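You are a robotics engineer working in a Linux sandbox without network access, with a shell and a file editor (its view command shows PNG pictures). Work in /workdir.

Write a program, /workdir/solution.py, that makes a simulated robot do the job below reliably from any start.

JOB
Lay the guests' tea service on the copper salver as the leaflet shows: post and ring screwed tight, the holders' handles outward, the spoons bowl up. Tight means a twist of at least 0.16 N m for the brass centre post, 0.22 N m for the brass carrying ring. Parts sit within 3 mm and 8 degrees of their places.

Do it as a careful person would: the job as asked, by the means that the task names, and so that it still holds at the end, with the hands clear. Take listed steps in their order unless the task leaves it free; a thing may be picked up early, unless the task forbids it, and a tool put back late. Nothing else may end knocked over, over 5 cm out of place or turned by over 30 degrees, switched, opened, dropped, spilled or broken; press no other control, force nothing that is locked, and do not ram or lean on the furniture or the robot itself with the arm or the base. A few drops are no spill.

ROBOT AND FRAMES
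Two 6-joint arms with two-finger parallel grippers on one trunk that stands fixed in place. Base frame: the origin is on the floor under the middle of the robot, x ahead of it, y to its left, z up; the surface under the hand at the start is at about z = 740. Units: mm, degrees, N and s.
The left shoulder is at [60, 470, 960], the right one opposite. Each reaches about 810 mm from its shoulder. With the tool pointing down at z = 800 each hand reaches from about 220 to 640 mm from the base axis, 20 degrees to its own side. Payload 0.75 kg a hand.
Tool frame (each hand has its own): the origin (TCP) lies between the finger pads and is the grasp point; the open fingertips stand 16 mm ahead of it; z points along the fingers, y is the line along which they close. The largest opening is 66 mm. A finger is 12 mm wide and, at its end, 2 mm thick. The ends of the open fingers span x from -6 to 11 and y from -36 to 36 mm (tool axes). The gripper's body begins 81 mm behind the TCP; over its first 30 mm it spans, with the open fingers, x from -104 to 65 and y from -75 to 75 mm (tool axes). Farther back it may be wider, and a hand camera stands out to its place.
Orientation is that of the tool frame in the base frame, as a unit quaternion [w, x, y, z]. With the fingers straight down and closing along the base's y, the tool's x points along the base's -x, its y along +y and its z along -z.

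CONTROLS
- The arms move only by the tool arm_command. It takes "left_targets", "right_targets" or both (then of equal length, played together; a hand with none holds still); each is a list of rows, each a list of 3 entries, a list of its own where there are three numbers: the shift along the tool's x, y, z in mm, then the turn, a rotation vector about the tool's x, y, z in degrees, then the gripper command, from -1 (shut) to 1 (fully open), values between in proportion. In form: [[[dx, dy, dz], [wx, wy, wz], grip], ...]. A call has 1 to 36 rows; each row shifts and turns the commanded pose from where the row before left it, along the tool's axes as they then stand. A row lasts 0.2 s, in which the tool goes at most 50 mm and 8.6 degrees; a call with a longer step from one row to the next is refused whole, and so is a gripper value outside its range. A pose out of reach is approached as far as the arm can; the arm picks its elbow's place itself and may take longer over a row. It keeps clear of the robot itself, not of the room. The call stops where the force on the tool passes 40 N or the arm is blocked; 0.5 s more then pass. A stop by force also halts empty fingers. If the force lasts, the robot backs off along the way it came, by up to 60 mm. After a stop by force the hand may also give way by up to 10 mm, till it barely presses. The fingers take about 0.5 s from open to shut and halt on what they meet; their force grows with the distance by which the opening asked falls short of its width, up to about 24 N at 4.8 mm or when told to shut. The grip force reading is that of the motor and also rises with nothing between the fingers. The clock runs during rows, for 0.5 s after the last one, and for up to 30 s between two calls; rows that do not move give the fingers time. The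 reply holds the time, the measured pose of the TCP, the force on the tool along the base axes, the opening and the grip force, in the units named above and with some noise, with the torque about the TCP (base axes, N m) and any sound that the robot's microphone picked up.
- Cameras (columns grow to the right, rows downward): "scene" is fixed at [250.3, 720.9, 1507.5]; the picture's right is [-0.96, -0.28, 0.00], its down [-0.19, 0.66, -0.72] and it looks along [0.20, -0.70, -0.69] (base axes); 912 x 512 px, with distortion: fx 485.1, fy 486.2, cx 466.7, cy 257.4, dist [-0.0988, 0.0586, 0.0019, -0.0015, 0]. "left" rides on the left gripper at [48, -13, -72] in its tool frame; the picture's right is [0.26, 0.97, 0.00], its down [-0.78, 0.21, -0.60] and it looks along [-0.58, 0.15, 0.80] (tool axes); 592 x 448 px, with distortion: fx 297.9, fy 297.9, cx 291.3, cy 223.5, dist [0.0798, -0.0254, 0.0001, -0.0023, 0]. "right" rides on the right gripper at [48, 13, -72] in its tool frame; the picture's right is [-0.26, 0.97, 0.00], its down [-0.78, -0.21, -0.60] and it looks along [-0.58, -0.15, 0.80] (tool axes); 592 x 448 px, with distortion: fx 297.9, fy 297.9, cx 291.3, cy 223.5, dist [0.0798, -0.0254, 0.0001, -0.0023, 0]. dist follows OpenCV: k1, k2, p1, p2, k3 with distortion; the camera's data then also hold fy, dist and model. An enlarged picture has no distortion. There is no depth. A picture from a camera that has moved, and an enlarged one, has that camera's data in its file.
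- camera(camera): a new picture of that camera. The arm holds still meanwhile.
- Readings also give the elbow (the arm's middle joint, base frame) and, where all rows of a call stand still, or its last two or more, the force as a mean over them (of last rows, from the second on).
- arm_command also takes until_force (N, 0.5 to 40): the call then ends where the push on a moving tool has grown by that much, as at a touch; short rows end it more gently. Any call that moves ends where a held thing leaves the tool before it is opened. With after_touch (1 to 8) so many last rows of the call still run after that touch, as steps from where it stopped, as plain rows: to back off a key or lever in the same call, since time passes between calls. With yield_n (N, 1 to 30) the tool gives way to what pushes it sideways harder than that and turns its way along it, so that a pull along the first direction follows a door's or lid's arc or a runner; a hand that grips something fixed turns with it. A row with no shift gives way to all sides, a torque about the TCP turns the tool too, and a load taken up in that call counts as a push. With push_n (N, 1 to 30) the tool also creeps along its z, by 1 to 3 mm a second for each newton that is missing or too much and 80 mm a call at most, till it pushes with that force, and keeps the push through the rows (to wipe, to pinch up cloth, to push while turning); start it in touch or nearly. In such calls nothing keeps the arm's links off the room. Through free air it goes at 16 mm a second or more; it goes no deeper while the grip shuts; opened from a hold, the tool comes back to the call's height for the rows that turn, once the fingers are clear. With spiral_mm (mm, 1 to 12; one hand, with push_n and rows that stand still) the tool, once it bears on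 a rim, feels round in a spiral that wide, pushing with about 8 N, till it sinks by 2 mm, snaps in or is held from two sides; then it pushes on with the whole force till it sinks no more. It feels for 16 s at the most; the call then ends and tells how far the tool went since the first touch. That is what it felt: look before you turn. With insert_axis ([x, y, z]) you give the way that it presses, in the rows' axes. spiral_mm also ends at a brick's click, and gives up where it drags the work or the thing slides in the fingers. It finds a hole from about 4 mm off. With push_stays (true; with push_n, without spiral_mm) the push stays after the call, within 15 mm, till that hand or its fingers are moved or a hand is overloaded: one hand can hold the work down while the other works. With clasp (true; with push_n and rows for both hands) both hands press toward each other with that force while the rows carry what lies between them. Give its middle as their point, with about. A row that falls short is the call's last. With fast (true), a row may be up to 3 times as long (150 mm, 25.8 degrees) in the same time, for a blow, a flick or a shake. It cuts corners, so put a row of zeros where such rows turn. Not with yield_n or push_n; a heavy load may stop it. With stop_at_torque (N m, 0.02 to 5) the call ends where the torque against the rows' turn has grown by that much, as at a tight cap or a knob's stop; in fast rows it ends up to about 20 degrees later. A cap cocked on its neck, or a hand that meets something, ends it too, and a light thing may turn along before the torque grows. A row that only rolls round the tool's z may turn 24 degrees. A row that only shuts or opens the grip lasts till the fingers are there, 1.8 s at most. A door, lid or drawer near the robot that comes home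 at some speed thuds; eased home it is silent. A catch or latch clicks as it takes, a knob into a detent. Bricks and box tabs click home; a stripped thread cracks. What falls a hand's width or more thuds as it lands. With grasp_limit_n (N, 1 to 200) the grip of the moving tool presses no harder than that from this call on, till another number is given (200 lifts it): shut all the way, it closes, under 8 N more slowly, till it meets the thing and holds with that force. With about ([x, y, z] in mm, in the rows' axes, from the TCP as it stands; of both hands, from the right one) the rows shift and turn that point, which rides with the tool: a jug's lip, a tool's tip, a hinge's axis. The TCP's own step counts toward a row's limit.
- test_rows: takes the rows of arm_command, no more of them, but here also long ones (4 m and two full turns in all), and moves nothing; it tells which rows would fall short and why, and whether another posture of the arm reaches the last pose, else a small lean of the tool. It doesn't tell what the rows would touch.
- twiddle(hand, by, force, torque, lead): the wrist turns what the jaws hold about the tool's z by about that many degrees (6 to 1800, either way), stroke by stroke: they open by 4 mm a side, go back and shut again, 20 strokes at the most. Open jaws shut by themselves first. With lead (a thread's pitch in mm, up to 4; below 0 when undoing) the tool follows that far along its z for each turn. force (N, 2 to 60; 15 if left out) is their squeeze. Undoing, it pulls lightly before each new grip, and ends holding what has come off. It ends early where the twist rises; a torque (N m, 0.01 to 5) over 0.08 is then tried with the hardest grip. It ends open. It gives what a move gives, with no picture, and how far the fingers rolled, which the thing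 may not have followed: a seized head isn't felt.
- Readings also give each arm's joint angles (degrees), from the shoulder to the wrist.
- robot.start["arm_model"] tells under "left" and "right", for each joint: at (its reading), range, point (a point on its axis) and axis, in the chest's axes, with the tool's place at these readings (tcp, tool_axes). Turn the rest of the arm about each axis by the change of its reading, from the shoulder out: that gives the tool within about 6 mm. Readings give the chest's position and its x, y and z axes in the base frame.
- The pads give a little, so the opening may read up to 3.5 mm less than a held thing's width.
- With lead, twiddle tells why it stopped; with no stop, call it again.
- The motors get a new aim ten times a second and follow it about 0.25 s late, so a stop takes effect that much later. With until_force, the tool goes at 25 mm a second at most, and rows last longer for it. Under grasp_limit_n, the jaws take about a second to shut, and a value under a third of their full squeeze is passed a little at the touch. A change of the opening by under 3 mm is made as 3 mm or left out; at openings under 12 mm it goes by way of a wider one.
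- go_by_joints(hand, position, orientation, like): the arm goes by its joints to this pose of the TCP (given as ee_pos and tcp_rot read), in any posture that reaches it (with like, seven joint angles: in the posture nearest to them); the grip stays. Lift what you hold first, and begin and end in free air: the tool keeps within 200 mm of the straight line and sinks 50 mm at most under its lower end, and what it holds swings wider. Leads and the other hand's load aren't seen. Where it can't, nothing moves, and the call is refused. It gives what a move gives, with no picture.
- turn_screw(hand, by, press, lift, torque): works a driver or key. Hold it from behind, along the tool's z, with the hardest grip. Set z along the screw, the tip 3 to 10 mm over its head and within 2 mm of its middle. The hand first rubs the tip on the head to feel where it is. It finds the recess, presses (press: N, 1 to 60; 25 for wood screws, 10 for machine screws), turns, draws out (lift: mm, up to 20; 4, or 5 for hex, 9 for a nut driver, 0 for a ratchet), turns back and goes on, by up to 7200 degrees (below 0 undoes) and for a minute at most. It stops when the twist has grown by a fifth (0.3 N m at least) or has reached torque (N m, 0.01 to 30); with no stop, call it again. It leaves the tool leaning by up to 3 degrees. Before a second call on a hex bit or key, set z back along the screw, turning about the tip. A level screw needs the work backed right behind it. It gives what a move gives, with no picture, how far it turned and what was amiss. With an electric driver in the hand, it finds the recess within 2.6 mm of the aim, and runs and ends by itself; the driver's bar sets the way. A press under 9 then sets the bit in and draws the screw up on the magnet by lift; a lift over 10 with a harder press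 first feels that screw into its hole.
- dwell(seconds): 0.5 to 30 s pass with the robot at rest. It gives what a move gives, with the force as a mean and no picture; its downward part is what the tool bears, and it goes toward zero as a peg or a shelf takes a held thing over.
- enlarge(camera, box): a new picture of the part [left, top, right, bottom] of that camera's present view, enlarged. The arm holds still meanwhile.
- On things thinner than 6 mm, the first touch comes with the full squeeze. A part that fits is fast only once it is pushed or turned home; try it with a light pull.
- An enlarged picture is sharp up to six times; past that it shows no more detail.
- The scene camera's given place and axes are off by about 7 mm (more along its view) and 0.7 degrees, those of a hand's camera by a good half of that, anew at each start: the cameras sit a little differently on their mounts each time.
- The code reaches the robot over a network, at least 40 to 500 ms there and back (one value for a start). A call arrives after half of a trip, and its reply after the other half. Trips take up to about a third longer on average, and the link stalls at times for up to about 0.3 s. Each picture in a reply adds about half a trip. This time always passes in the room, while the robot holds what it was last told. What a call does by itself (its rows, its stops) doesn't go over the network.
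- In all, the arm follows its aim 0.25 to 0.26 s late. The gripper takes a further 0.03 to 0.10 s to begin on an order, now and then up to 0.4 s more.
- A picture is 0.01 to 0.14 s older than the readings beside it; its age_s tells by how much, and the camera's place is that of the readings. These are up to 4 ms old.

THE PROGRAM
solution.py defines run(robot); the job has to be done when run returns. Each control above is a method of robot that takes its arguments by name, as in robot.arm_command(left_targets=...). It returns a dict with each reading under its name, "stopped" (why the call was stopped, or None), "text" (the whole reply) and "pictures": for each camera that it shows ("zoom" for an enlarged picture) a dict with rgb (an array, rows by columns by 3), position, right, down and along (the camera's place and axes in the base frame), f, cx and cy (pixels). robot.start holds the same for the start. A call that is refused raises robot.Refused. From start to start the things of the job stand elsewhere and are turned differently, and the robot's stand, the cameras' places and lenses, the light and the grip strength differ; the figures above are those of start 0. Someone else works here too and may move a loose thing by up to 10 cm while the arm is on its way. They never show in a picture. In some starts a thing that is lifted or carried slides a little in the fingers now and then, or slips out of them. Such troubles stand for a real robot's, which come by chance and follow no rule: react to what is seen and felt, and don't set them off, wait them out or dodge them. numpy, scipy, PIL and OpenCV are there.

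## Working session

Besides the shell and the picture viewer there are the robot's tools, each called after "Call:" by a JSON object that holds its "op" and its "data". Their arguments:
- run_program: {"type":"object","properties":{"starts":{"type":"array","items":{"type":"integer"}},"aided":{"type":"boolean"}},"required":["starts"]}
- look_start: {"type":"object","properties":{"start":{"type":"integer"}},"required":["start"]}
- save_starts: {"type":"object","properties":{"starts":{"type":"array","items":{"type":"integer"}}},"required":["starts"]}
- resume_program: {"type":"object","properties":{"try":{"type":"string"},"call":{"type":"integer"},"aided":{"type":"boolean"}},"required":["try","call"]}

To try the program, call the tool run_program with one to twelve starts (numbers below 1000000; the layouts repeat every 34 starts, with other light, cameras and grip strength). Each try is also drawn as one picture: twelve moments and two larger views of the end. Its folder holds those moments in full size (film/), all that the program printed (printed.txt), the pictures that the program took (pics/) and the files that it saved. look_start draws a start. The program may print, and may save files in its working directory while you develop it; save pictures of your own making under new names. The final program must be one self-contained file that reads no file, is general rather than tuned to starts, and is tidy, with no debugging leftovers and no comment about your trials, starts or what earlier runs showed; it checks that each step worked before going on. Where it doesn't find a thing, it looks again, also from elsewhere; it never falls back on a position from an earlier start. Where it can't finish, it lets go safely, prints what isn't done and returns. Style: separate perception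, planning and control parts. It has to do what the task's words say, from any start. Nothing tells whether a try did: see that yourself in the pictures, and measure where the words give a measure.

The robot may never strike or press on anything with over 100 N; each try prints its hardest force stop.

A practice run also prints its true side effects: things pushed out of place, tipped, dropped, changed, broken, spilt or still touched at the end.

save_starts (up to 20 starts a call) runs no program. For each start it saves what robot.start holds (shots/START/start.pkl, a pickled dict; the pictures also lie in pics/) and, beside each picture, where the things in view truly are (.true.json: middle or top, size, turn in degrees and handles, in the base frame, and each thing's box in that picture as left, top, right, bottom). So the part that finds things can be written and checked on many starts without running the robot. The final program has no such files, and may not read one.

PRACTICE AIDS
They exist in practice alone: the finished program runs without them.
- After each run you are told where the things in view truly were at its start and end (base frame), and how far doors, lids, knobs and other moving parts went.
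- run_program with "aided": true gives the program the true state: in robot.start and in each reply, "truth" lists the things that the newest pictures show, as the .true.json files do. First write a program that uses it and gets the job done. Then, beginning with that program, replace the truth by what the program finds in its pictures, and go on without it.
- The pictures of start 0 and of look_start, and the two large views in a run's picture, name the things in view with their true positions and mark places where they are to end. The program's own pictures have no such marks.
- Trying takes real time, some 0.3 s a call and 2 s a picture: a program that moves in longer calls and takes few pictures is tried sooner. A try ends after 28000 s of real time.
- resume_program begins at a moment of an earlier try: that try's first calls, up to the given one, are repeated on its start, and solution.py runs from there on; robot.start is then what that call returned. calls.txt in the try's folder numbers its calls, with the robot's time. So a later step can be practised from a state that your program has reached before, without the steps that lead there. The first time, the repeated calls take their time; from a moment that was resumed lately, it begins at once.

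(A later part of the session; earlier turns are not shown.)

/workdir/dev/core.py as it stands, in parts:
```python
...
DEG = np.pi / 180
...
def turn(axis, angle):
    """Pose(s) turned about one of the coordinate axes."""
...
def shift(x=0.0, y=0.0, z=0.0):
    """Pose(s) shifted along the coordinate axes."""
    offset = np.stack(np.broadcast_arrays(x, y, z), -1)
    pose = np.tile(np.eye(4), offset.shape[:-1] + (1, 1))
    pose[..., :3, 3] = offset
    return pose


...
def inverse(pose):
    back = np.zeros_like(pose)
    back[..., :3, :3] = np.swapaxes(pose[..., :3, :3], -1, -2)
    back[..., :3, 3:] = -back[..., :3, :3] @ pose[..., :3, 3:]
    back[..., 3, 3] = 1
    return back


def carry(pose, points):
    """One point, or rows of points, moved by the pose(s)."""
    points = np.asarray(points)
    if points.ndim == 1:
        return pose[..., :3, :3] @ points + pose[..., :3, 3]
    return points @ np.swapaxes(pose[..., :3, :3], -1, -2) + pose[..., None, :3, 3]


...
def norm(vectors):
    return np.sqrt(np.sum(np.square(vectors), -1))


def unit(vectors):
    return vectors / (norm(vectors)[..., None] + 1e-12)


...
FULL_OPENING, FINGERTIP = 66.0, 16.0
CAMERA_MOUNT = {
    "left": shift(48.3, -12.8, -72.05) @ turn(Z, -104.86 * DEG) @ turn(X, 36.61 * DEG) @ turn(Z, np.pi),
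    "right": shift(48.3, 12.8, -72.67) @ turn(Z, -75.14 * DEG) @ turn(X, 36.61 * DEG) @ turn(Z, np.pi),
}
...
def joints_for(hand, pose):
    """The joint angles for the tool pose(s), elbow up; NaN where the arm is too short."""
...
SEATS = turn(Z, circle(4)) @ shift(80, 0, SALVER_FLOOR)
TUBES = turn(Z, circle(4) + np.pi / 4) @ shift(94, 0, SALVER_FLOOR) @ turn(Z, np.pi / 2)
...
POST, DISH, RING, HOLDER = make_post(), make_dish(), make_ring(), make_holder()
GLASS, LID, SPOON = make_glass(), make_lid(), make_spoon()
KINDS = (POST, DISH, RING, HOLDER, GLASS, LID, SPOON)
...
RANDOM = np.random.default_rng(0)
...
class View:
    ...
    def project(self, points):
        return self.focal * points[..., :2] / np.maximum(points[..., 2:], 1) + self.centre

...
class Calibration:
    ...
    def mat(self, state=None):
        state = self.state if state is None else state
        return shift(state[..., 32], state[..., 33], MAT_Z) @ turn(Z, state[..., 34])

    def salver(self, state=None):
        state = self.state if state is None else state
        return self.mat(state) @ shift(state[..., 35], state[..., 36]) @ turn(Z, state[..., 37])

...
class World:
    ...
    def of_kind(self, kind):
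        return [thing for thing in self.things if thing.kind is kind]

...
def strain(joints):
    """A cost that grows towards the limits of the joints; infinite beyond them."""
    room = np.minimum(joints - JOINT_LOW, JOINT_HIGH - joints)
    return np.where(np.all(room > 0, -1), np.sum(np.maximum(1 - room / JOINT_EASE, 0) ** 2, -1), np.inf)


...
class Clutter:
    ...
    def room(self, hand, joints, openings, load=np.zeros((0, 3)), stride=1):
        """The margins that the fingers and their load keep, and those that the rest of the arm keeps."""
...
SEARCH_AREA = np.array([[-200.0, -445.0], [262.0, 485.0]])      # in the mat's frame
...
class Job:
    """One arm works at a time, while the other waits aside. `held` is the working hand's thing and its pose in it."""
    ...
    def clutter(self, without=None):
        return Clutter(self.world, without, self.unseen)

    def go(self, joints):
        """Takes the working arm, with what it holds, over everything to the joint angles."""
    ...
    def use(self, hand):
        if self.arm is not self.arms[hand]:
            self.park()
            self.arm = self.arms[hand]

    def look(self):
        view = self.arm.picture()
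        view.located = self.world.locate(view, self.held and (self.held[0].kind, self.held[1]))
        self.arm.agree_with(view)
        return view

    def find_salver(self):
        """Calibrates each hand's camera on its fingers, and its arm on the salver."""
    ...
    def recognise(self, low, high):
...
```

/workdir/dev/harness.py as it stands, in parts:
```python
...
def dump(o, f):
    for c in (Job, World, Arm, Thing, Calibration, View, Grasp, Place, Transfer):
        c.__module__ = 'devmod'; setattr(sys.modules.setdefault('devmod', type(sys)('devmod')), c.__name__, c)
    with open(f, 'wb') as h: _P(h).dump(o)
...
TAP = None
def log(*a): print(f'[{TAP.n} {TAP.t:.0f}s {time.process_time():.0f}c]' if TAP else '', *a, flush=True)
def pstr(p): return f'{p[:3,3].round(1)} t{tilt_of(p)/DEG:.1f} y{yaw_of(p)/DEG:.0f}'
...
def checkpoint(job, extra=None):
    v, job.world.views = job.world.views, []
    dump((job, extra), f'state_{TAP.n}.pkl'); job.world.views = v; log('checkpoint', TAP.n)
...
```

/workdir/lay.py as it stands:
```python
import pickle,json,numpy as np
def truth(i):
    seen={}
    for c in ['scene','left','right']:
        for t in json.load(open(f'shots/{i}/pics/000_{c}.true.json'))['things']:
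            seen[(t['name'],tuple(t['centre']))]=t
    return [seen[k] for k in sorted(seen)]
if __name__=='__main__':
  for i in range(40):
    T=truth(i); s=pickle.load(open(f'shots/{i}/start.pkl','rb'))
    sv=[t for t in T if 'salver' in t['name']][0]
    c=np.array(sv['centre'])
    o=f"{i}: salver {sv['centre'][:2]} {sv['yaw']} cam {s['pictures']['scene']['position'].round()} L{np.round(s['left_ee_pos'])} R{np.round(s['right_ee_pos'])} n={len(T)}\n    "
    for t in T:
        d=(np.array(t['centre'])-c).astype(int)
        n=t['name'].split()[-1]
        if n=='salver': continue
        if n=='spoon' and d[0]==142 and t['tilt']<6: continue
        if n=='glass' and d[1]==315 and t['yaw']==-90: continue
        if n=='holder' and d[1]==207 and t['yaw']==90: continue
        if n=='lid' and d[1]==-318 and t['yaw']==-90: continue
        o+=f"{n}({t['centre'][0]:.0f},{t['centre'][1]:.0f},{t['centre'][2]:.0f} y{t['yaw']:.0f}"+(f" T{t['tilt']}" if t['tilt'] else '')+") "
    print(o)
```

```bash
cd /workdir; cat src/e_control.py src/f_job.py
```

```text
# ======================================================================================================================
# Control
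# ======================================================================================================================

ROW_TIME, MOST_ROWS = 0.2, 36
BRISK, STEADY, SLOW = 190.0, 70.0, 22.0     # speeds of the tool in mm/s; a turn counts by the arc at TURN_RADIUS
TURN_RADIUS = 300.0
TCP = np.zeros(3)


class Setback(Exception):
    """A step has not gone as planned."""


class Arm:
    """One arm, whose soft joints come to rest anywhere in a band about their aim.

    The aim therefore leads each joint by the edge of that band in its direction of travel. The bands are learned as
    the arm moves. `reading` and `aim` are in the motors' terms, `joints` and `tool` in those of the room.
    """

    SAG = np.array([0, 1.2, 0.4, 0, 0.1, 0]) * DEG
    PLAY = np.array([0.15, 0.9, 0.4, 0.2, 0.25, 0.25]) * DEG
    STIR = 0.025 * DEG          # the least change of a joint that is asked for, or that counts as a motion
    JERK = 0.35 * DEG           # the wrist's joints can't make smaller steps than this

    def __init__(self, robot, hand, calibration):
        self.robot, self.hand, self.calibration = robot, hand, calibration
        self.middle, self.play, self.aim = -self.SAG, self.PLAY, None
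        self.trim, self.opening = np.eye(4), FULL_OPENING
        self.note(robot.start)

    def note(self, reply):
        """Takes the readings of a reply. The joint angles are coarse, so the tool's pose is used to refine them."""
        self.readings = {key[len(self.hand) + 1:]: value for key, value in reply.items() if key.startswith(self.hand)}
        self.gap, self.stopped = self.readings["finger_gap"], reply["stopped"]
        coarse = np.array(self.readings["joint angles"])[[0, 1, 3, 4, 5, 6]] * DEG * self.signs()
        tool = tool_pose(self.hand, coarse)
        spin = Rotation.from_quat(np.roll(self.readings["tcp_rot"], -1)) * Rotation.from_matrix(tool[:3, :3]).inv()
        weights = 1 / np.r_[np.full(3, 0.12), np.full(3, 0.06 * DEG), np.full(6, 0.03 * DEG)]
        rates = np.vstack([jacobian(self.hand, coarse, tool[:3, 3]), np.eye(6)]) * weights[:, None]
        errors = np.r_[self.readings["ee_pos"] - tool[:3, 3], spin.as_rotvec(), np.zeros(6)] * weights
        self.reading = coarse + np.linalg.lstsq(rates, errors, rcond=None)[0]

    def signs(self):
        return np.where([True, False, False, True, False, True], -SIDE[self.hand], 1)

    @property
    def joints(self):
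        return self.reading + self.calibration.joint_errors(self.hand, self.reading)

    @property
    def tool(self):
        return self.trim @ tool_pose(self.hand, self.joints)

    def picture(self):
        picture = self.robot.enlarge(camera=self.hand, box=[0, 0, 592, 448])["pictures"]["zoom"]
        return View(self.hand, picture, self.reading, self.gap)

    def agree_with(self, view):
        """Takes the view's word for where the tool is, as long as the arm stays near."""
        self.trim = view.tool @ inverse(tool_pose(self.hand, self.joints))

    def anchor(self):
        """Makes the aim known again, by an absolute move to where the arm stands."""
        aim = self.centred(self.reading)
        pose = tool_pose(self.hand, aim)
        self.note(self.robot.go_by_joints(
            hand=self.hand, position=pose[:3, 3].tolist(), like=self.readings["joint angles"],
            orientation=np.roll(Rotation.from_matrix(pose[:3, :3]).as_quat(), 1).tolist()))
        self.aim = aim

    def send(self, aims, **options):
        """Commands the joint angles, a row for each."""
        if self.aim is None:
            self.anchor()
        for first in range(0, len(aims), MOST_ROWS):
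            part = np.vstack([self.aim, aims[first:first + MOST_ROWS]])
            poses = tool_pose(self.hand, part)
            rows = [[step[:3].tolist(), (step[3:] / DEG).tolist(), float(2 * self.opening / FULL_OPENING - 1)]
                    for step in to_step(inverse(poses[:-1]) @ poses[1:])]
            self.note(self.robot.arm_command(**{f"{self.hand}_targets": rows}, **options))
            self.aim = None if self.stopped else part[-1]
            if self.stopped:
                raise Setback(f"the {self.hand} arm was stopped: {self.stopped}")

    def follow(self, way, speed, pressing=False):
        """Moves along a way of joint angles, easing in and out.

        Unless it is pressing on something, the arm learns from where it gets to, and ends with its aims in the middle of
        their bands, where the joints don't creep.
        """
        way = np.vstack([self.joints, way])
        tools = tool_pose(self.hand, way)
        steps = to_step(inverse(tools[:-1]) @ tools[1:])
        travel = np.r_[0, np.cumsum(np.maximum(norm(steps[:, :3]), TURN_RADIUS * norm(steps[:, 3:])))]
        ramp = 3 if travel[-1] > 4 * speed * ROW_TIME else 1
        count = int(travel[-1] / (speed * ROW_TIME)) + ramp
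        pace = np.minimum(np.minimum(np.arange(count), np.arange(count)[::-1]) + 1, ramp)
        way = np.column_stack([np.interp(travel[-1] * np.cumsum(pace) / pace.sum(), travel, joint) for joint in way.T])
        start, aims = self.reading, []
        aim, reached, headings = self.centred(start), start, np.zeros(6, int)
        errors = self.calibration.joint_errors(self.hand, way - self.joints + start)
        for goal in way - errors:
            moving = np.abs(goal - reached) > self.STIR
            headings = np.where(moving, np.sign(goal - reached), headings).astype(int)
            reached = np.where(moving, goal, reached)
            aim = np.where(moving, goal + self.middle + headings * self.play, aim)
            aims.append(aim)
        self.send(aims if pressing else aims + [aim, self.centred(reached)])
        if not pressing:
            self.learn(headings, reached - self.reading, np.abs(self.reading - start))

    def centred(self, reading):
        return reading + self.middle

    def learn(self, headings, shortfall, travelled):
        """Corrects the bands by each joint's shortfall: after a long way mostly their middles, else their widths."""
        shortfall = np.clip(shortfall, -0.5 * DEG, 0.5 * DEG) * np.abs(headings)
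        stuck, share = (travelled < self.STIR) & (headings != 0), np.clip(travelled / (8 * DEG), 0.15, 0.6)
        self.middle = self.middle + 0.6 * share * shortfall
        self.play = self.play + np.where(stuck, 0.05 * DEG, 0.5 * (1 - share) * shortfall * headings)
        self.play = np.clip(self.play, 0.3 * self.PLAY, 2 * self.PLAY)

    def way_along(self, tools, point=TCP, stiffness=JERK):
        """Joint angles that take a point of the tool along with the poses.

        A joint of the wrist that would move less than `stiffness` stays, and the arm makes up for it.
        """
        tools = inverse(self.trim) @ tools
        way = np.unwrap(np.vstack([self.joints, joints_for(self.hand, within_reach(self.hand, tools, point)[0])]), axis=0)[1:]
        if not np.isfinite(way).all():
            raise Setback(f"the {self.hand} arm can't reach")
        still = 3 + np.flatnonzero(np.abs(way - self.joints).max(0)[3:] < stiffness)
        way[:, still] = self.joints[still]
        for joints, goal in zip(way, carry(tools, point)):
            for _ in range(2):
                at = carry(tool_pose(self.hand, joints), point)
                joints[:3] += np.linalg.solve(jacobian(self.hand, joints, at)[:3, :3], goal - at)
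        return way

    def slide(self, tool, speed=STEADY, point=TCP, stiffness=JERK, pressing=False):
        """Moves straight to a pose of the tool."""
        count = int(norm(tool[:3, 3] - self.tool[:3, 3]) / 4) + 3
        self.follow(self.way_along(between(self.tool, tool, count)[1:], point, stiffness), speed, pressing)

    def settle(self, tool, point=TCP, tolerances=(0.7, 1.2, 0.7)):
        """Brings a point of the tool to its place by the waist, shoulder and elbow, each to within its tolerance.

        The shoulder moves on its own, as it shakes the other joints loose.
        """
        for _ in range(8):
            change = self.way_along(tool[None], point, np.inf)[0] - self.joints
            levers = norm(jacobian(self.hand, self.joints, carry(self.tool, point))[:3, :3].T)
            due = np.abs(change[:3]) * levers > tolerances
            if not due.any():
                return
            self.follow(self.joints + change * np.r_[[0, 1, 0] if due[1] else due, 0, 0, 0], SLOW)

    def dip(self, tool, point, beyond):
        """Lowers a point of the tool onto its place, and `beyond` it, by the shoulder alone, which is the truest way."""
        self.settle(tool, point, (0.35, np.inf, 0.45))
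        goal = self.joints
        goal[1] = (self.way_along(tool[None], point, np.inf)[0, 1]
                   + beyond / norm((carry(tool, point) - SHOULDER[self.hand])[:2]))
        self.follow(goal, SLOW, pressing=True)

    def twist(self, axis, angle, press):
        """Turns the tool clockwise about the upright through a point, pressing `press` down. Returns the torque."""
        spins = np.linspace(0, -angle, int(angle / (8 * DEG)) + 2)[1:]
        tools = shift(z=-press) @ turned_about(axis, spins[:, None] * UP) @ self.tool
        self.follow(self.way_along(tools, stiffness=2 * DEG), BRISK, pressing=True)
        return self.readings["torque"][2]

    def roll(self, angle):
        """Rolls the free hand about its own axis."""
        rolls = np.linspace(0, angle, int(abs(angle) / (22 * DEG)) + 2)[1:]
        self.send(self.aim + np.outer(rolls, np.eye(6)[5]))

    def relax(self):
        """Stops pressing on whatever the hand touches."""
        self.send([self.centred(self.reading)])

    def set_opening(self, opening):
        self.opening = opening
        self.send([self.centred(self.reading) if self.aim is None else self.aim])


# ======================================================================================================================
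# The job
# ======================================================================================================================

SEARCH_AREA = np.array([[-200.0, -445.0], [262.0, 485.0]])      # in the mat's frame


TIGHT = {POST: 0.38, RING: 0.43}        # N m as the motors reckon it, with a margin for their friction


def alike(one, other, distance, angle):
    step = to_step(inverse(one) @ other)
    return norm(step[:3]) < distance and norm(step[3:]) < angle


def pointing_down(hand, x, y, z):
    return joints_for(hand, shift(x, y, z) @ turn(Y, np.pi))


class Job:
    """One arm works at a time, while the other waits aside. `held` is the working hand's thing and its pose in it."""

    def __init__(self, robot):
        self.world = World()
        self.arms = {hand: Arm(robot, hand, self.world.calibration) for hand in SIDE}
        self.arm, self.held, self.unseen, self.penalties = None, None, 890.0, {}

    # Moving and looking

    def clutter(self, without=None):
        return Clutter(self.world, without, self.unseen)

    def go(self, joints):
        """Takes the working arm, with what it holds, over everything to the joint angles."""
        arm = self.arm
        load = carry(self.held[1], self.held[0].kind.skin) if self.held else np.zeros((0, 3))
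        legs = plan_route(self.clutter(), arm.hand, arm.joints, joints, arm.gap, load)
        if legs is None:
            raise Setback(f"the {arm.hand} arm finds no free way")
        arm.trim = np.eye(4)
        for leg in legs:
            if np.ptp(leg, axis=0).max() > 0.3 * DEG:
                arm.follow(leg, BRISK)

    def park(self):
        self.arm.opening = FULL_OPENING
        self.go(pointing_down(self.arm.hand, 300, 600 * SIDE[self.arm.hand], 1060))

    def use(self, hand):
        if self.arm is not self.arms[hand]:
            self.park()
            self.arm = self.arms[hand]

    def look(self):
        view = self.arm.picture()
        view.located = self.world.locate(view, self.held and (self.held[0].kind, self.held[1]))
        self.arm.agree_with(view)
        return view

    def find_salver(self):
        """Calibrates each hand's camera on its fingers, and its arm on the salver."""
        self.arm = self.arms["right"]
        for hand, lanes in (("left", (170, 280, 60, 220)), ("right", (-60, 30, -150, -10))):
            self.use(hand)
            mounted, views = False, 0
            for i, lane in enumerate(2 * lanes):
                self.go(pointing_down(hand, 260 + 50 * (i // 4), lane, 1010))
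                view = self.arm.picture()
                mounted = mounted or self.world.calibration.fit_mount(view)
                if mounted and self.world.locate(view):
                    self.world.views.append(view)
                    views += 1
                if views == 2:
                    break
            else:
                raise Setback("the salver isn't to be seen")
            self.scan(*SEARCH_AREA, [hand])

    def scan(self, low, high, hands, distances=(220, 340)):
        """Takes views of a region of the mat's frame, till they show each spot about twice."""
        for hand in hands:
            for _ in range(8):
                x, y = grid(np.arange(low[0], high[0], 20), np.arange(low[1], high[1], 20))
                spots = carry(self.world.calibration.mat(), np.column_stack([x, y, 0 * x]))
                needs = 1.4 - sum(coverage(view.hand, view.camera, spots) for view in self.world.views) + 0 * x
                needs = np.clip(needs, 0, 1) * (spots[:, 1] * SIDE[hand] > 30 * SIDE[hand] - 20) * (spots[:, 0] > 180)
                needs *= np.where(self.world.beyond_mat(spots).max(1) < 30, 1, 0.5)
                if needs.sum() < 0.03 * len(spots):
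                    break
                joints, gain = plan_look(self.clutter(), hand, self.arms[hand].joints, spots, needs, self.world.views, distances)
                if gain < 0.015 * len(spots):
                    break
                self.use(hand)
                self.go(joints)
                self.world.views.append(self.look())

    def recognise(self, low, high):
        world = self.world
        for socket in world.calibration.mat() @ STANDS:
            if all(norm(spoon.pose[:2, 3] - socket[:2, 3]) > 12 for spoon in world.of_kind(SPOON)):
                pose, matches = fit_spoon(world, world.views, socket)
                if support(matches) > FOUND:
                    world.things.append(Thing(SPOON, pose))
        spots = busy_spots(world, world.views, low, high)
        spots = spots[norm(spots[:, :2] - world.calibration.salver()[:2, 3]) > SALVER_RADIUS + 8]
        for kind, lean in ((HOLDER, 0), (DISH, 0), (LID, 0), (GLASS, 0), (POST, 0), (RING, 0), (RING, 99), (GLASS, 86)):
            detect(world, world.views, kind, lean, spots)

    # Handling

    def sight(self, thing):
        """Looks at a thing from where the hand stands, and corrects its pose. Returns whether it is there."""
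        view = self.look()
        if thing.kind is SPOON and tilt_of(thing.pose) < 20 * DEG:
            pose, matches = fit_spoon(self.world, [view], shift(*thing.pose[:3, 3]), thing)
        else:
            pose, matches = refine(self.world, [view], thing.kind, thing.pose, thing)
        if support(matches) > FOUND:
            thing.pose = pose
        return support(matches) > FOUND

    def reach(self, tool):
        return joints_for(self.arm.hand, within_reach(self.arm.hand, tool)[0])

    def grip_for(self, plan, near=None):
        grip = plan_grip(self.world, plan, self.penalties.get((plan.thing, plan.hand), 0), near)
        if grip is None:
            raise Setback(f"there is no grip on the {plan.thing.kind.name}")
        return grasps_of(plan.thing.kind)[grip[0]], grip[1]

    def take(self, plan):
        """Picks up the plan's thing and returns the grasp."""
        self.use(plan.hand)
        arm, thing = self.arm, plan.thing
        grasp, tool = self.grip_for(plan)
        for _ in range(3):
            arm.opening = max(grasp.opening, 40)
            self.go(self.reach(tool @ shift(z=-grasp.back)))
            if not self.sight(thing):
                raise Setback(f"the {thing.kind.name} isn't where it was")
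            grasp, tool = self.grip_for(plan, tool)
            if alike(arm.tool, tool @ shift(z=-grasp.back), 14, 14 * DEG):
                break
        arm.opening = grasp.opening
        arm.slide(tool @ shift(z=-grasp.back + 8))
        arm.slide(tool @ shift(z=-grasp.depth - 4))
        arm.settle(tool @ shift(z=-grasp.depth - 4), tolerances=(1, 3, 1.5))
        self.grasp(tool)
        in_hand = inverse(arm.tool) @ tool @ inverse(grasp.pose)
        in_hand[1, 3] -= carry(inverse(arm.tool), tool[:3, 3])[1]
        depth = origin_of(self.world, thing).depth
        self.world.things.remove(thing)
        self.world.views.clear()
        thing.place, self.held = None, (thing, in_hand)
        self.check_grip(grasp)
        arm.slide(shift(z=depth + HOVER) @ arm.tool)
        return grasp

    def grasp(self, tool):
        self.arm.slide(tool, SLOW)
        self.arm.settle(tool)
        self.arm.set_opening(0)

    def check_grip(self, grasp):
        if not grasp.width - 4.5 < self.arm.gap < grasp.width + 3:
            raise Setback(f"the {self.held[0].kind.name} isn't between the fingers")

    def measure_held(self, grasp):
        """Looks how the thing sits in the hand, and returns the grasp as it is."""
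        self.check_grip(grasp)
        thing, in_hand = self.held
        in_hand, matches = fit_held(self.world, self.look(), thing.kind, in_hand)
        if support(matches) > 0.4:
            self.held = thing, in_hand
        return grasp.shifted_to(inverse(self.held[1]))

    def bring(self, grasp, places):
        """Carries the held thing to hover over the first of the places that it can go in; returns it and the pose."""
        arm, tool = self.arm, None
        for _ in range(5):
            grasp = self.measure_held(grasp)
            release = plan_release(self.clutter(), arm.hand, grasp, places(), tool)
            if release is None:
                raise Setback(f"there is no way to put the {self.held[0].kind.name} down")
            place, pose = release
            tool, foot = pose @ grasp.pose, self.held[1][:3, 3]
            hover = within_reach(arm.hand, shift(z=place.depth + HOVER) @ tool, foot)[0]
            if alike(arm.tool, hover, 7, 4 * DEG):
                break
            if alike(arm.tool, hover, 18, 15 * DEG):
                arm.slide(hover, point=foot)
            else:
                self.go(self.reach(hover))
        return place, pose, grasp

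    def lower(self, place, tool):
        """Lowers the held thing into its place. Returns by how much it stays too high."""
        arm, foot = self.arm, self.held[1][:3, 3]
        entry = shift(z=max(place.depth - 1, 0)) @ tool
        poised = arm.way_along(entry[None], foot)[0]
        poised[1] -= 8 / norm((carry(entry, foot) - SHOULDER[arm.hand])[:2])
        arm.follow(poised, SLOW)
        arm.dip(entry, foot, 2.5)
        if place.depth:
            arm.slide(shift(z=-2.5) @ tool, SLOW, foot, 2 * DEG, pressing=True)
        return (carry(arm.tool, foot) - carry(tool, foot))[2]

    def screw(self, grasp):
        """Screws the held thing home, pressing down so that the salver doesn't turn along."""
        arm, (thing, in_hand), turned, torque = self.arm, self.held, 0.0, 0.0
        while turned < 7 * 2 * np.pi:
            axis = carry(arm.tool, in_hand[:3, 3])
            while arm.reading[5] < JOINT_HIGH[5] - 8 * DEG:
                step = min(JOINT_HIGH[5] - arm.reading[5],
                           (6 if torque > 0.15 else 20 if turned > 1000 * DEG else 110) * DEG)
                torque, turned = arm.twist(axis, step, 4.0), turned + step
                if torque > TIGHT[thing.kind]:
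                    return
            spin = yaw_of(arm.tool @ in_hand)
            arm.relax()
            arm.set_opening(grasp.opening)
            back = np.pi if thing.kind.period else arm.reading[5] - JOINT_LOW[5]
            arm.roll(-back)
            self.world.calibration.loosen_salver(1.5)
            self.look()
            pose = places_for(self.world, thing.kind)[0].pose
            pose = shift(*pose[:3, 3]) @ shift(z=max(0, 5 - turned / 5)) @ turn(Z, spin + back)
            self.grasp(pose @ grasps_of(thing.kind).for_screwing(inverse(pose) @ arm.tool)
                       if thing.kind.period else
                       shift(*pose[:3, 3]) @ turn(Z, yaw_of(arm.tool) - np.pi) @ grasps_of(thing.kind).for_screwing(turn(Y, np.pi)))
            in_hand = inverse(arm.tool) @ pose
            self.held = thing, in_hand
            self.check_grip(grasp)
        raise Setback(f"the {thing.kind.name} doesn't get tight")

    def let_go(self, grasp):
        arm, (thing, in_hand) = self.arm, self.held
        arm.relax()
        thing.pose, self.held = arm.tool @ in_hand, None
        self.world.things.append(thing)
        arm.set_opening(grasp.opening)
        arm.slide(arm.tool @ shift(z=-grasp.back))
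        return thing

    def transfer(self, plan, name):
        """Carries out a plan. Returns whether its thing then sits in the place of that name."""
        kind = plan.thing.kind
        grasp = self.take(plan)

        def places():
            own = [] if plan.via else [place for place in places_for(self.world, kind) if place.name == name]
            for place in own:
                if plan.tipping:
                    place.allow_tipping()
            return own + ([plan.via] if plan.via else []) + stopovers(self.world, plan.thing)

        place, pose, grasp = self.bring(grasp, places)
        self.lower(place, pose @ grasp.pose)
        self.world.calibration.loosen_salver(1.5)
        if place.threaded:
            self.screw(grasp)
        thing = self.let_go(grasp)
        thing.place = place.name
        self.sight(thing)
        return place.name is not None
```

```bash
cd /workdir; cat dev/harness.py dev/x1.py dev/rp.py dev/show.py build.py
```

```text
# ---------------------------------------------------------------- dev harness
import sys, pickle, time, io, traceback, os
np.set_printoptions(suppress=True, linewidth=220, precision=2)
class _P(pickle.Pickler):
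    def persistent_id(s, o):
        if isinstance(o, Kind): return 'kind:' + o.name
        if isinstance(o, Tap): return 'robot'
class _U(pickle.Unpickler):
    def persistent_load(s, i): return s.robot if i == 'robot' else {k.name: k for k in KINDS}[i[5:]]
    def find_class(s, m, n): return globals()[n] if n in ('Job','World','Arm','Thing','Calibration','View','Grasp','Place','Transfer') else super().find_class(m, n)
def dump(o, f):
    for c in (Job, World, Arm, Thing, Calibration, View, Grasp, Place, Transfer):
        c.__module__ = 'devmod'; setattr(sys.modules.setdefault('devmod', type(sys)('devmod')), c.__name__, c)
    with open(f, 'wb') as h: _P(h).dump(o)
def load(f, robot=None):
    u = _U(open(f, 'rb')); u.robot = robot; return u.load()
class Tap:
    def __init__(s, robot): s.robot, s.start, s.Refused, s.n, s.last, s.t, s.verbose = robot, robot.start, robot.Refused, 0, robot.start, 0, False
    def __getattr__(s, name):
        def call(**k):
            s.n += 1
            r = getattr(s.robot, name)(**k)
            if 'time_s' in r: s.last, s.t = r, r['time_s']
            if r.get('pictures'): s.pic = list(r['pictures'].values())[0]
            if r.get('stopped') or 'sound' in r or 'heard' in r.get('text', '') or s.verbose: log('  !', name, r.get('stopped'), [l for l in r['text'].split('\n') if not l.startswith(('left', 'right', 'chest', 'time'))])
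            return r
        return call
TAP = None
def log(*a): print(f'[{TAP.n} {TAP.t:.0f}s {time.process_time():.0f}c]' if TAP else '', *a, flush=True)
def pstr(p): return f'{p[:3,3].round(1)} t{tilt_of(p)/DEG:.1f} y{yaw_of(p)/DEG:.0f}'
def sstr(p): return to_step(p) / [1, 1, 1, DEG, DEG, DEG]
def wrap_fn(owner, name, after=None, before=None):
    f = getattr(owner, name) if owner else globals()[name]
    def g(*a, **k):
        if before: before(*a, **k)
        r = f(*a, **k)
        if after: after(r, *a, **k)
        return r
    setattr(owner, name, g) if owner else globals().__setitem__(name, g)
def overlay(view, rgb, items, k=1.5):
    im = cv2.resize(np.ascontiguousarray(rgb[..., ::-1]), None, fx=k, fy=k, interpolation=cv2.INTER_CUBIC); b = inverse(view.camera)
    for shape, pose, col in items:
        s = view.visible_edges(shape, b @ pose, [(a, b @ c) for a, c, _ in items if c is not pose], 6 / k)
        for p in view.project(carry(b @ pose, s[:, :3])): cv2.circle(im, tuple((((p + .5) * k - .5) * 16).astype(int).tolist()), 11, col, -1, cv2.LINE_AA, 4)
    return im
def world_items(w): return [(SALVER, w.calibration.salver(), (255, 0, 255)), (MAT, w.calibration.mat(), (255, 0, 255))] + [(t.kind.shape, t.pose, (0, 255, 0)) for t in w.things]
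def checkpoint(job, extra=None):
    v, job.world.views = job.world.views, []
    dump((job, extra), f'state_{TAP.n}.pkl'); job.world.views = v; log('checkpoint', TAP.n)
def trace():
    def pic(v, arm):
        v.call = TAP.n; cv2.imwrite(f'look_{TAP.n}.png', TAP.pic['rgb'][..., ::-1])
    wrap_fn(Arm, 'picture', pic)
    def loc(r, w, v, held=None):
        log(' locate', v.hand, r, 'mat', w.calibration.state[32:] / [1, 1, DEG, 1, 1, DEG], 'trim', sstr(inverse(tool_pose(v.hand, v.joints + w.calibration.joint_errors(v.hand, v.joints))) @ v.tool), 'tool', v.tool[:3, 3].round())
    def loc0(w, v, held=None):
        dump((w.calibration, w.things, held, v.hand, v.joints, v.opening, v.focal, v.centre), f'look_{v.call}.pkl')
    wrap_fn(World, 'locate', loc, loc0)
    wrap_fn(None, 'refine', lambda r, w, vs, kind, pose, *a, **k: log('  refine', kind.name, pstr(r[0]), 'moved', (r[0][:3, 3] - pose[:3, 3]).round(1), 'sup', round(support(r[1]), 2), r[1].round().tolist()))
    wrap_fn(None, 'fit_spoon', lambda r, *a, **k: log('  spoon', pstr(r[0]), 'sup', round(support(r[1]), 2), r[1].round().tolist()))
    wrap_fn(None, 'fit_held', lambda r, w, v, kind, ih: log('  held', kind.name, 'change', sstr(r[0] @ inverse(ih)), 'foot', r[0][:3, 3], pstr(v.tool @ r[0]), 'sup', round(support(r[1]), 2), r[1].round().tolist(), 'gap', v.opening))
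    def sl(r, arm, tool, speed=STEADY, point=TCP, *a, **k):
        log('   slide', speed, 'err', carry(arm.tool, point) - carry(tool, point), sstr(inverse(tool) @ arm.tool)[3:], 'F', arm.readings['wrist_force'], 'mid', arm.middle / DEG, 'play', arm.play / DEG)
    wrap_fn(Arm, 'slide', sl)
    n0 = [0]
    wrap_fn(Arm, 'settle', lambda r, arm, tool, point=TCP, *a, **k: log('   settle', TAP.n - n0[0], 'err', carry(arm.tool, point) - carry(tool, point), 'play', arm.play / DEG), lambda *a, **k: n0.__setitem__(0, TAP.n))
    wrap_fn(Arm, 'dip', lambda r, arm, tool, point, b: log('   dip err', carry(arm.tool, point) - carry(tool, point), 'F', arm.readings['wrist_force']))
    wrap_fn(Arm, 'twist', lambda r, arm, ax, ang, p: log('   twist', round(ang / DEG), r, 'roll', round(arm.reading[5] / DEG), arm.tool[:3, 3], 'F', arm.readings['wrist_force'], arm.gap))
    wrap_fn(Job, 'lower', lambda r, *a: log('  LOWER short', round(r, 1)))
    wrap_fn(Arm, 'set_opening', lambda r, arm, o, **k: log('   grip', o, 'gap', arm.gap, arm.readings['grasp_force']))
    wrap_fn(None, 'plan_transfer', lambda r, *a: log('plan', r and (r.thing.kind.name, pstr(r.thing.pose), r.hand, round(r.cost, 1), r.via and r.via.pose[:3, 3])))
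    wrap_fn(None, 'plan_grip', lambda r, w, p, *a: log(' grip', r and (r[0], 'w', grasps_of(p.thing.kind)[r[0]].width, r[1][:3, 3], r[1][:3, 2])))
    wrap_fn(None, 'plan_release', lambda r, c, h, g, *a: log(' release', r and (r[0].name, pstr(r[1]), (r[1] @ g.pose)[:3, 2])))
def run(robot):
    global TAP
    sys.stdout = open('out.txt', 'w'); TAP = Tap(robot); trace()
    try: main(TAP)
    except Exception: traceback.print_exc(file=sys.stdout)
    log('end')
def main(robot):
    job=Job(robot); job.find_salver(); job.recognise(*SEARCH_AREA); w=job.world
    for t in w.things: log(t.kind.name,pstr(t.pose))
    job.unseen=0
    rest(job)
def rest(job):
    w=job.world
    for kind in KINDS:
        for name in [p.name for p in places_for(w,kind)]:
            for att in range(4):
                if any(t.place==name for t in w.of_kind(kind)): break
                things=[t for t in w.of_kind(kind) if t.place is None]
                if not things or (kind is LID and not any(t.place==name for t in w.of_kind(GLASS))): break
                checkpoint(job)
                plan=plan_transfer(w,things,[p for p in places_for(w,kind) if p.name==name][0],{})
                if plan is None: break
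                job.transfer(plan,name)
    job.park()
# replay helpers: from rp import *
import sys,os,glob
exec(open('/workdir/dev/core.py').read()); exec(open('/workdir/dev/harness.py').read())
sys.path.insert(0,'/workdir'); from montage import montage
def rundir(r):
    if isinstance(r,str) and '_' in r: return '/workdir/runs/'+r
    return glob.glob(f'/workdir/runs/{int(r):03d}_*')[0]
def look(r,n,locate=True):
    d=rundir(r); cal,things,held,hand,joints,opening,f,c=load(f'{d}/look_{n}.pkl')
    rgb=cv2.imread(f'{d}/look_{n}.png')[...,::-1]; v=View(hand,dict(rgb=rgb,f=f,cx=c[0],cy=c[1]),joints,opening); v.rgb=rgb; v.call=n
    w=World(); w.calibration,w.things=cal,things
    if locate: v.ok=w.locate(v,held)
    return w,v,held
def looks(r): return sorted(int(f.split('_')[-1][:-4]) for f in glob.glob(rundir(r)+'/look_*.pkl'))
def crop(im,v,p,half,k):
    u=(v.project(carry(inverse(v.camera),p))*k).astype(int); x0=int(np.clip(u[0]-half,0,max(0,im.shape[1]-2*half))); y0=int(np.clip(u[1]-half,0,max(0,im.shape[0]-2*half))); return im[y0:y0+2*half,x0:x0+2*half]
from rp import *
r=sys.argv[1]; ims=[]; k=float(os.environ.get('K',1.3))
for n in sys.argv[2:]:
    w,v,held=look(r,int(n)); items=world_items(w)
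    if held:
        ih,m=fit_held(w,v,*held); items.append((held[0].shape,v.tool@ih,(0,255,255))); print(n,'held',round(support(m),2))
    im=overlay(v,v.rgb,[] if os.environ.get('RAW') else items,k); cv2.putText(im,n,(5,25),0,.9,(0,0,255),2); ims.append(im)
montage(ims,'/workdir/v/m.png',int(os.environ.get('C',2)))
import sys,glob
parts=sorted(glob.glob('/workdir/src/[a-z]_*.py'))
code=''.join(open(p).read() for p in parts)
open('/workdir/dev/core.py','w').write(code)
if len(sys.argv)>1:
    if sys.argv[1]=='final': open('/workdir/solution.py','w').write(code)
    else: open('/workdir/solution.py','w').write(code+'\n\n'+open('/workdir/dev/harness.py').read()+'\n\n'+(open(sys.argv[1]).read() if sys.argv[1]!='dev' else ''))
```

```bash
cd /workdir/dev; python3 ../build.py; K=1.6 python3 show.py 013_start2 211 208; cp /workdir/v/m.png /workdir/v/m1.png; RAW=1 K=1.6 python3 show.py 013_start2 211 208
```

```text
(no output)
```

View /workdir/v/m1.png

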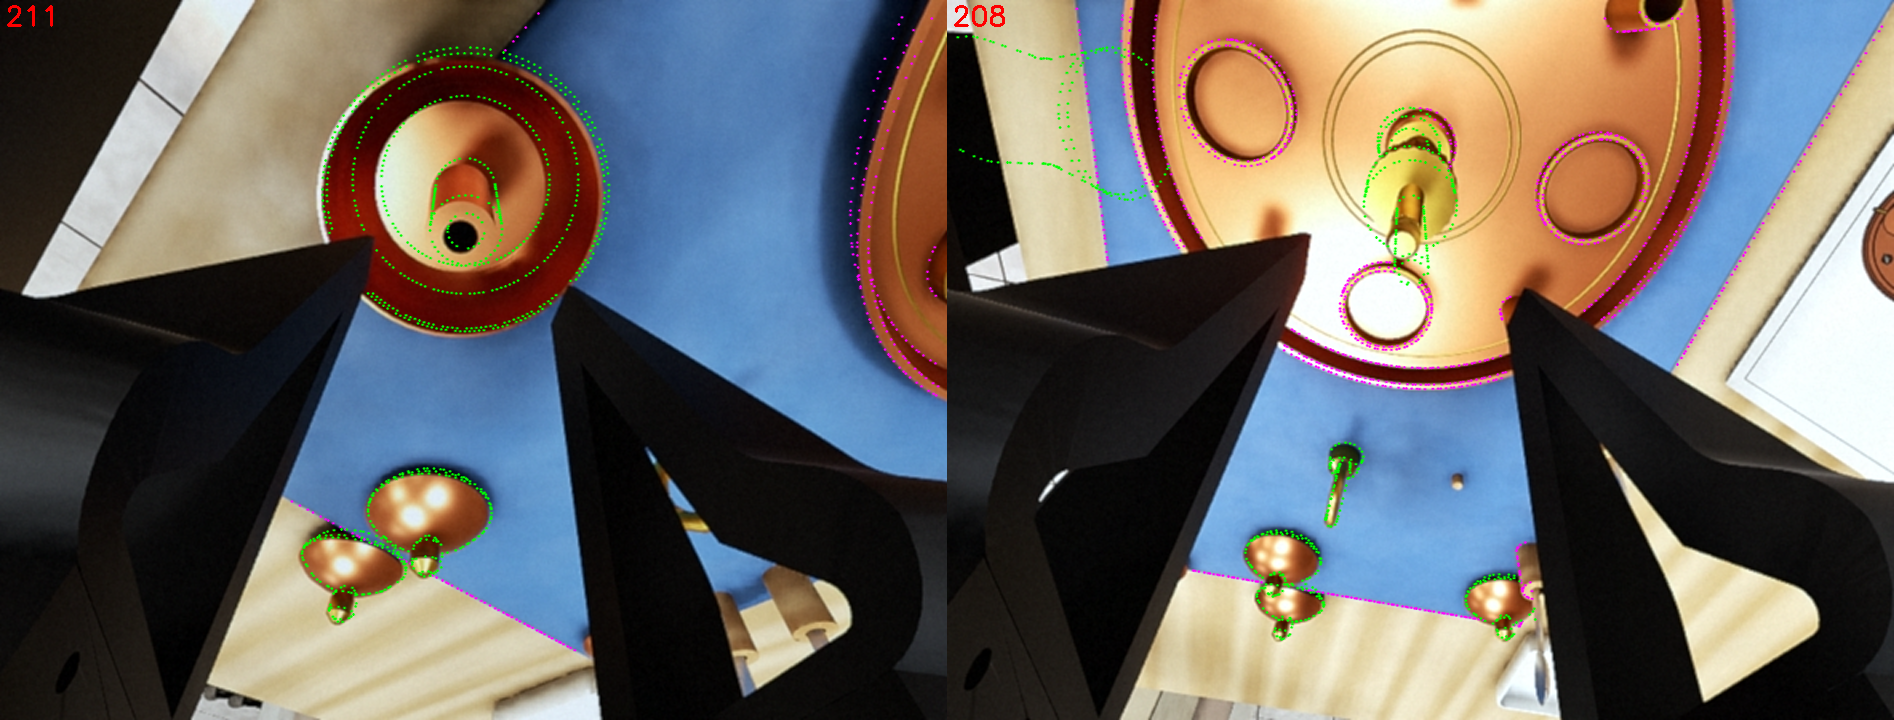

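View /workdir/v/m.png

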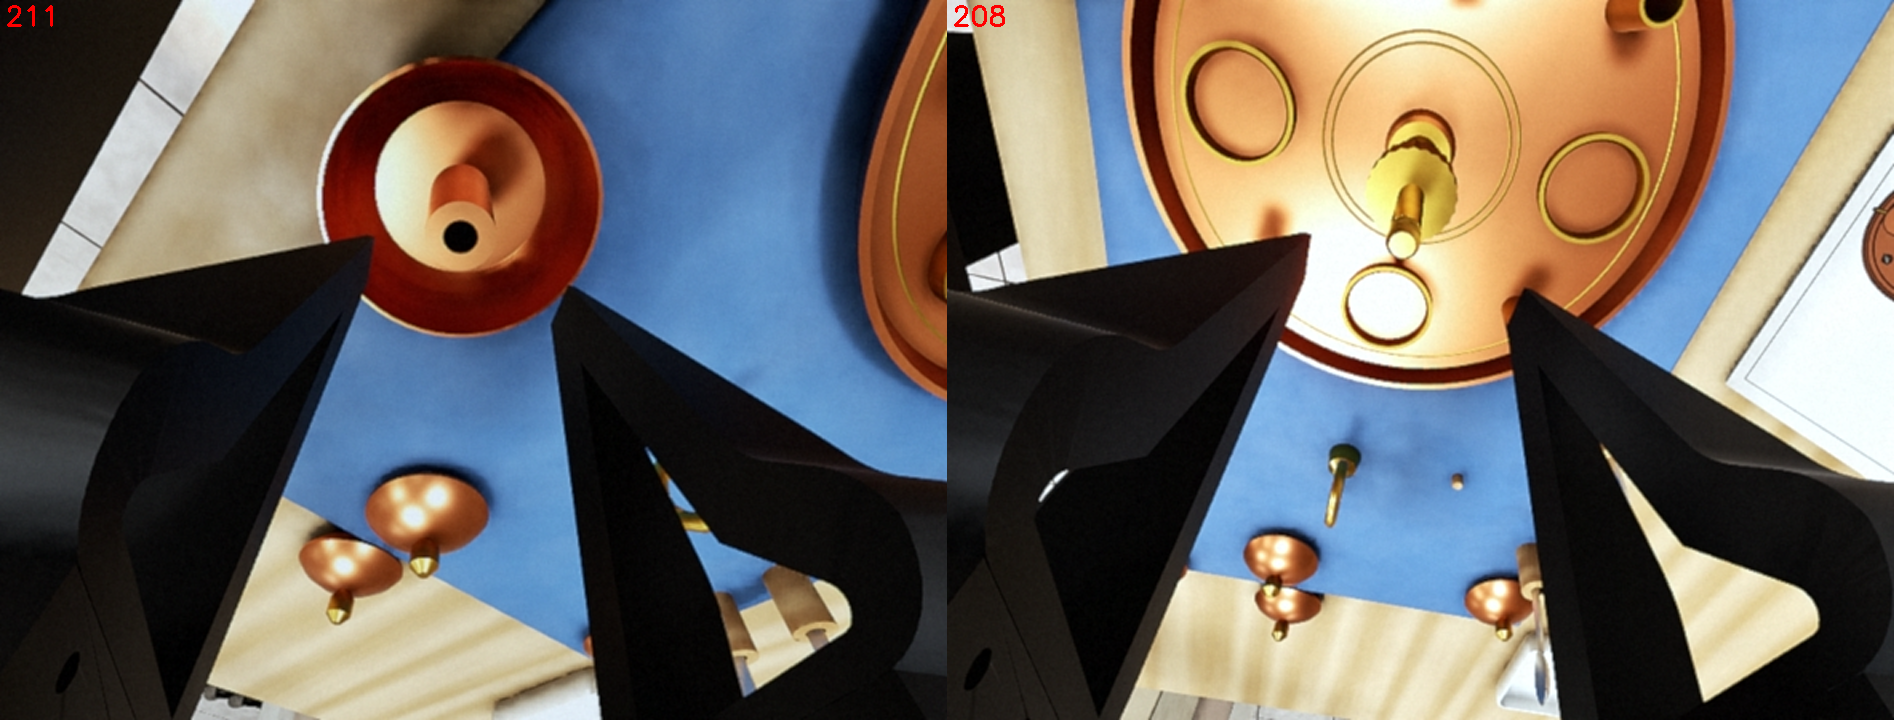

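```bash
cd /workdir; cat > dev/x2.py <<'EOF'
def main(robot):
    job=Job(robot); job.find_salver(); job.recognise(*SEARCH_AREA); w=job.world
    for t in w.things: log(t.kind.name,pstr(t.pose))
    job.unseen=0
    sal=w.calibration.salver(); recs=[]
    targets=[(k.name,t) for k in KINDS for t in w.of_kind(k)[:2 if k in (HOLDER,SPOON) else 1]]
    targets=[(n,t.pose,t.middle,t.kind.shape.radius) for n,t in targets]
    targets+=[('salver',sal,carry(sal,[0,0,12.]),25),('salver',sal,carry(sal@SEATS[1],[0,0,3.]),30),('salver',sal,carry(sal@TUBES[1],[0,0,20.]),30),('salver',sal,carry(sal@TUBES[2],[0,0,20.]),30)]
    for hand in ('right','left'):
      job.use(hand); arm=job.arm
      for name,pose,mid,rad in targets:
        if (mid[1]>20)!=(hand=='left'): continue
        count=20000; cl=job.clutter()
        az,spin,slant,dist=RANDOM.uniform([0,0,0,max(150,3.2*rad)],[2*np.pi,2*np.pi,1.25,250],(count,4)).T
        cams=shift(*mid)@turn(Z,az)@turn(Y,np.pi+slant)@turn(Z,spin)@shift(z=-dist)@turn(X,-14*DEG)
        q=joints_for(hand,cams@inverse(CAMERA_MOUNT[hand])); live=np.flatnonzero(strain(q)<0.6)[:2500]
        live=live[np.minimum(*cl.room(hand,q[live],FULL_OPENING))==5]
        if not len(live): continue
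        d=unit(cams[live,:3,3]-mid); got=[]
        for i in range(5 if name!='salver' else 3):
            merit=slant[live]*(1.0 if i<2 else .2)+(np.min([norm(d-g) for g in got],0) if got else 0)-dist[live]/400
            j=merit.argmax(); got.append(d[j])
            try: job.go(q[live[j]])
            except Setback as e: log(e); continue
            v=job.look(); full=TAP.pic
            p=carry(inverse(v.camera),mid); u=v.project(p); h=min(224,max(40,1.25*rad*v.focal/p[2])); wd=h*592/448
            x0=float(np.clip(u[0]-wd,0,592-2*wd)); y0=float(np.clip(u[1]-h,0,448-2*h))
            z=robot.enlarge(camera=hand,box=[int(x0),int(y0),int(x0+2*wd),int(y0+2*h)])['pictures']['zoom']
            recs.append(dict(name=name,pose=pose,mid=mid,hand=hand,joints=v.joints,camera=v.camera,mount=v.mount,located=v.located,full=dict(full),zoom=dict(z),sal=w.calibration.salver(),mat=w.calibration.mat()))
    pickle.dump(recs,open('recs.pkl','wb')); checkpoint(job)
EOF
python3 build.py dev/x2.py; python3 lay.py | head -40 | cut -c1-200
```

```text
0: salver [485.0, 70.0] -90.0 cam [ 250.  721. 1508.] L[ 288.   14. 1047.] R[ 325. -341. 1090.] n=16
    glass(352,373,795 y-81) lid(534,-326,758 y93) lid(607,-323,758 y92) dish(383,-135,769 y-90) 
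1: salver [485.0, 120.0] -90.0 cam [  21.  850. 1395.] L[349.  42. 960.] R[ 400. -354. 1022.] n=16
    glass(365,533,783 y26) holder(332,309,774 y138) lid(346,-213,770 y20) lid(448,-162,770 y23) lid(619,-289,758 y89) dish(327,-95,767 y-4 T27) 
2: salver [385.0, 120.0] -90.0 cam [-224. -549. 1413.] L[ 287.   19. 1042.] R[ 408. -383. 1059.] n=16
    glass(226,560,765 y-168 T86) lid(246,-224,770 y-69) lid(347,-193,770 y-88) lid(356,-266,761 y2 T7) dish(253,-77,769 y-4) 
3: salver [485.0, 220.0] -90.0 cam [ 260. 1016. 1464.] L[ 336.  106. 1030.] R[ 332. -118.  998.] n=16
    glass(332,669,765 y11 T86) lid(380,-106,770 y13) lid(493,-181,758 y-81) dish(339,22,769 y74) 
4: salver [485.0, 220.0] -90.0 cam [ 156. 1049. 1420.] L[ 371.  191. 1021.] R[ 321. -146. 1021.] n=16
    glass(367,672,765 y167 T86) glass(681,645,765 y-22 T86) holder(349,413,774 y58) lid(318,-96,765 y98 T21) lid(444,-178,758 y-177) dish(372,26,769 y-19) 
5: salver [385.0, 70.0] -90.0 cam [ -74. -494. 1622.] L[351.  20. 969.] R[ 322. -393. 1033.] n=16
    glass(229,515,765 y-153 T86) dish(283,-135,769 y-90) 
6: salver [485.0, 120.0] -90.0 cam [  56. 1094. 1624.] L[342.  84. 985.] R[ 339. -245. 1082.] n=16
    glass(360,426,795 y-143) lid(320,-226,766 y83 T23) lid(430,-253,766 y65 T25) lid(590,-271,758 y89) dish(383,-85,769 y-90) 
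7: salver [435.0, 120.0] -90.0 cam [  99. -503. 1651.] L[ 379.  642. 1030.] R[ 434. -407. 1056.] n=16
    glass(319,504,783 y-40) holder(257,302,763 y-173 T25) lid(274,-212,767 y48 T29) lid(403,-218,770 y-96) lid(489,-289,758 y16) dish(294,-64,769 y-89) 
8: salver [485.0, 120.0] -90.0 cam [ 163.  742. 1600.] L[346.  66. 960.] R[ 350. -228. 1061.] n=16
    glass(367,475,795 y-31) lid(315,-183,765 y78 T19) lid(399,-205,770 y93) lid(579,-286,758 y-42) dish(383,-85,769 y-90) 
9: salver [485.0, 120.0] -90.0 cam [ 214.  617. 1589.] L[ 280.   71. 1054.] R[ 406. -304.  992.] n=16
    lid(353,-198,770 y-24) lid(525,-273,758 y-5) dish(324,-70,766 y149 T23) 
10: salver [485.0, 70.0] -90.0 cam [  96.  655. 1685.] L[ 389.  623. 1041.] R[ 398. -325. 1018.] n=16
    glass(346,512,765 y174 T86) dish(383,-135,769 y-90) 
11: salver [485.0, 170.0] -90.0 cam [-331.  825. 1831.] L[ 356.  679. 1008.] R[ 377. -231. 1044.] n=16
    glass(343,612,765 y175 T86) lid(360,-129,770 y-178) lid(448,-106,770 y-1) lid(458,-244,758 y-54) lid(618,-246,758 y-111) dish(353,-24,769 y88) 
12: salver [485.0, 120.0] -90.0 cam [ 235. -480. 1666.] L[ 286.   32. 1039.] R[ 470. -349. 1012.] n=16
    glass(369,386,795 y-44) holder(365,296,774 y-176) lid(371,-224,770 y-77) lid(576,-281,758 y158) dish(441,-82,769 y-179) 
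13: salver [385.0, 170.0] -90.0 cam [ -60.  837. 1510.] L[ 343.   82. 1020.] R[ 343. -239. 1041.] n=16
    glass(264,602,765 y176 T86) glass(638,466,765 y90 T86) lid(260,-164,770 y-61) dish(242,-30,769 y76) 
14: salver [485.0, 70.0] -90.0 cam [ 207.  818. 1474.] L[347.  62. 994.] R[ 359. -356. 1012.] n=16
    glass(325,473,783 y-91) lid(321,-252,766 y-149 T24) dish(352,-148,769 y164) 
15: salver [535.0, 170.0] -90.0 cam [-139. 1176. 1562.] L[ 343.   81. 1015.] R[ 356. -219. 1046.] n=16
    glass(377,618,765 y-1 T86) holder(404,363,774 y120) lid(362,-119,764 y0 T17) lid(472,-235,758 y123) dish(433,-35,769 y-90) 
16: salver [385.0, 170.0] -90.0 cam [-145. -474. 1495.] L[ 340.   92. 1023.] R[ 389. -230. 1002.] n=16
    glass(280,615,765 y175 T86) lid(251,-165,770 y-19) lid(344,-241,758 y71) dish(236,-56,769 y-173) 
17: salver [385.0, 120.0] -90.0 cam [-388. 1377. 1793.] L[350.  35. 986.] R[ 414. -398. 1087.] n=16
    glass(233,516,783 y99) holder(247,305,774 y-22) lid(222,-227,766 y-44 T25) lid(414,-290,758 y67) dish(283,-85,769 y-90) 
18: salver [435.0, 70.0] -90.0 cam [ -115. -1048.  2139.] L[350.  29. 959.] R[ 304. -344. 1038.] n=16
    glass(289,514,765 y0 T86) lid(337,-225,770 y169) lid(371,-334,758 y-100) lid(474,-329,758 y74) dish(333,-135,769 y-90) 
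19: salver [435.0, 170.0] -90.0 cam [ 270.  815. 1499.] L[ 283.   59. 1056.] R[ 368. -259. 1085.] n=16
    lid(265,-141,765 y-97 T19) lid(348,-154,770 y-12) lid(495,-227,758 y17) dish(377,-26,769 y89) Exception ignored on flushing sys.stdout:
BrokenPipeError: [Errno 32] Broken pipe
```

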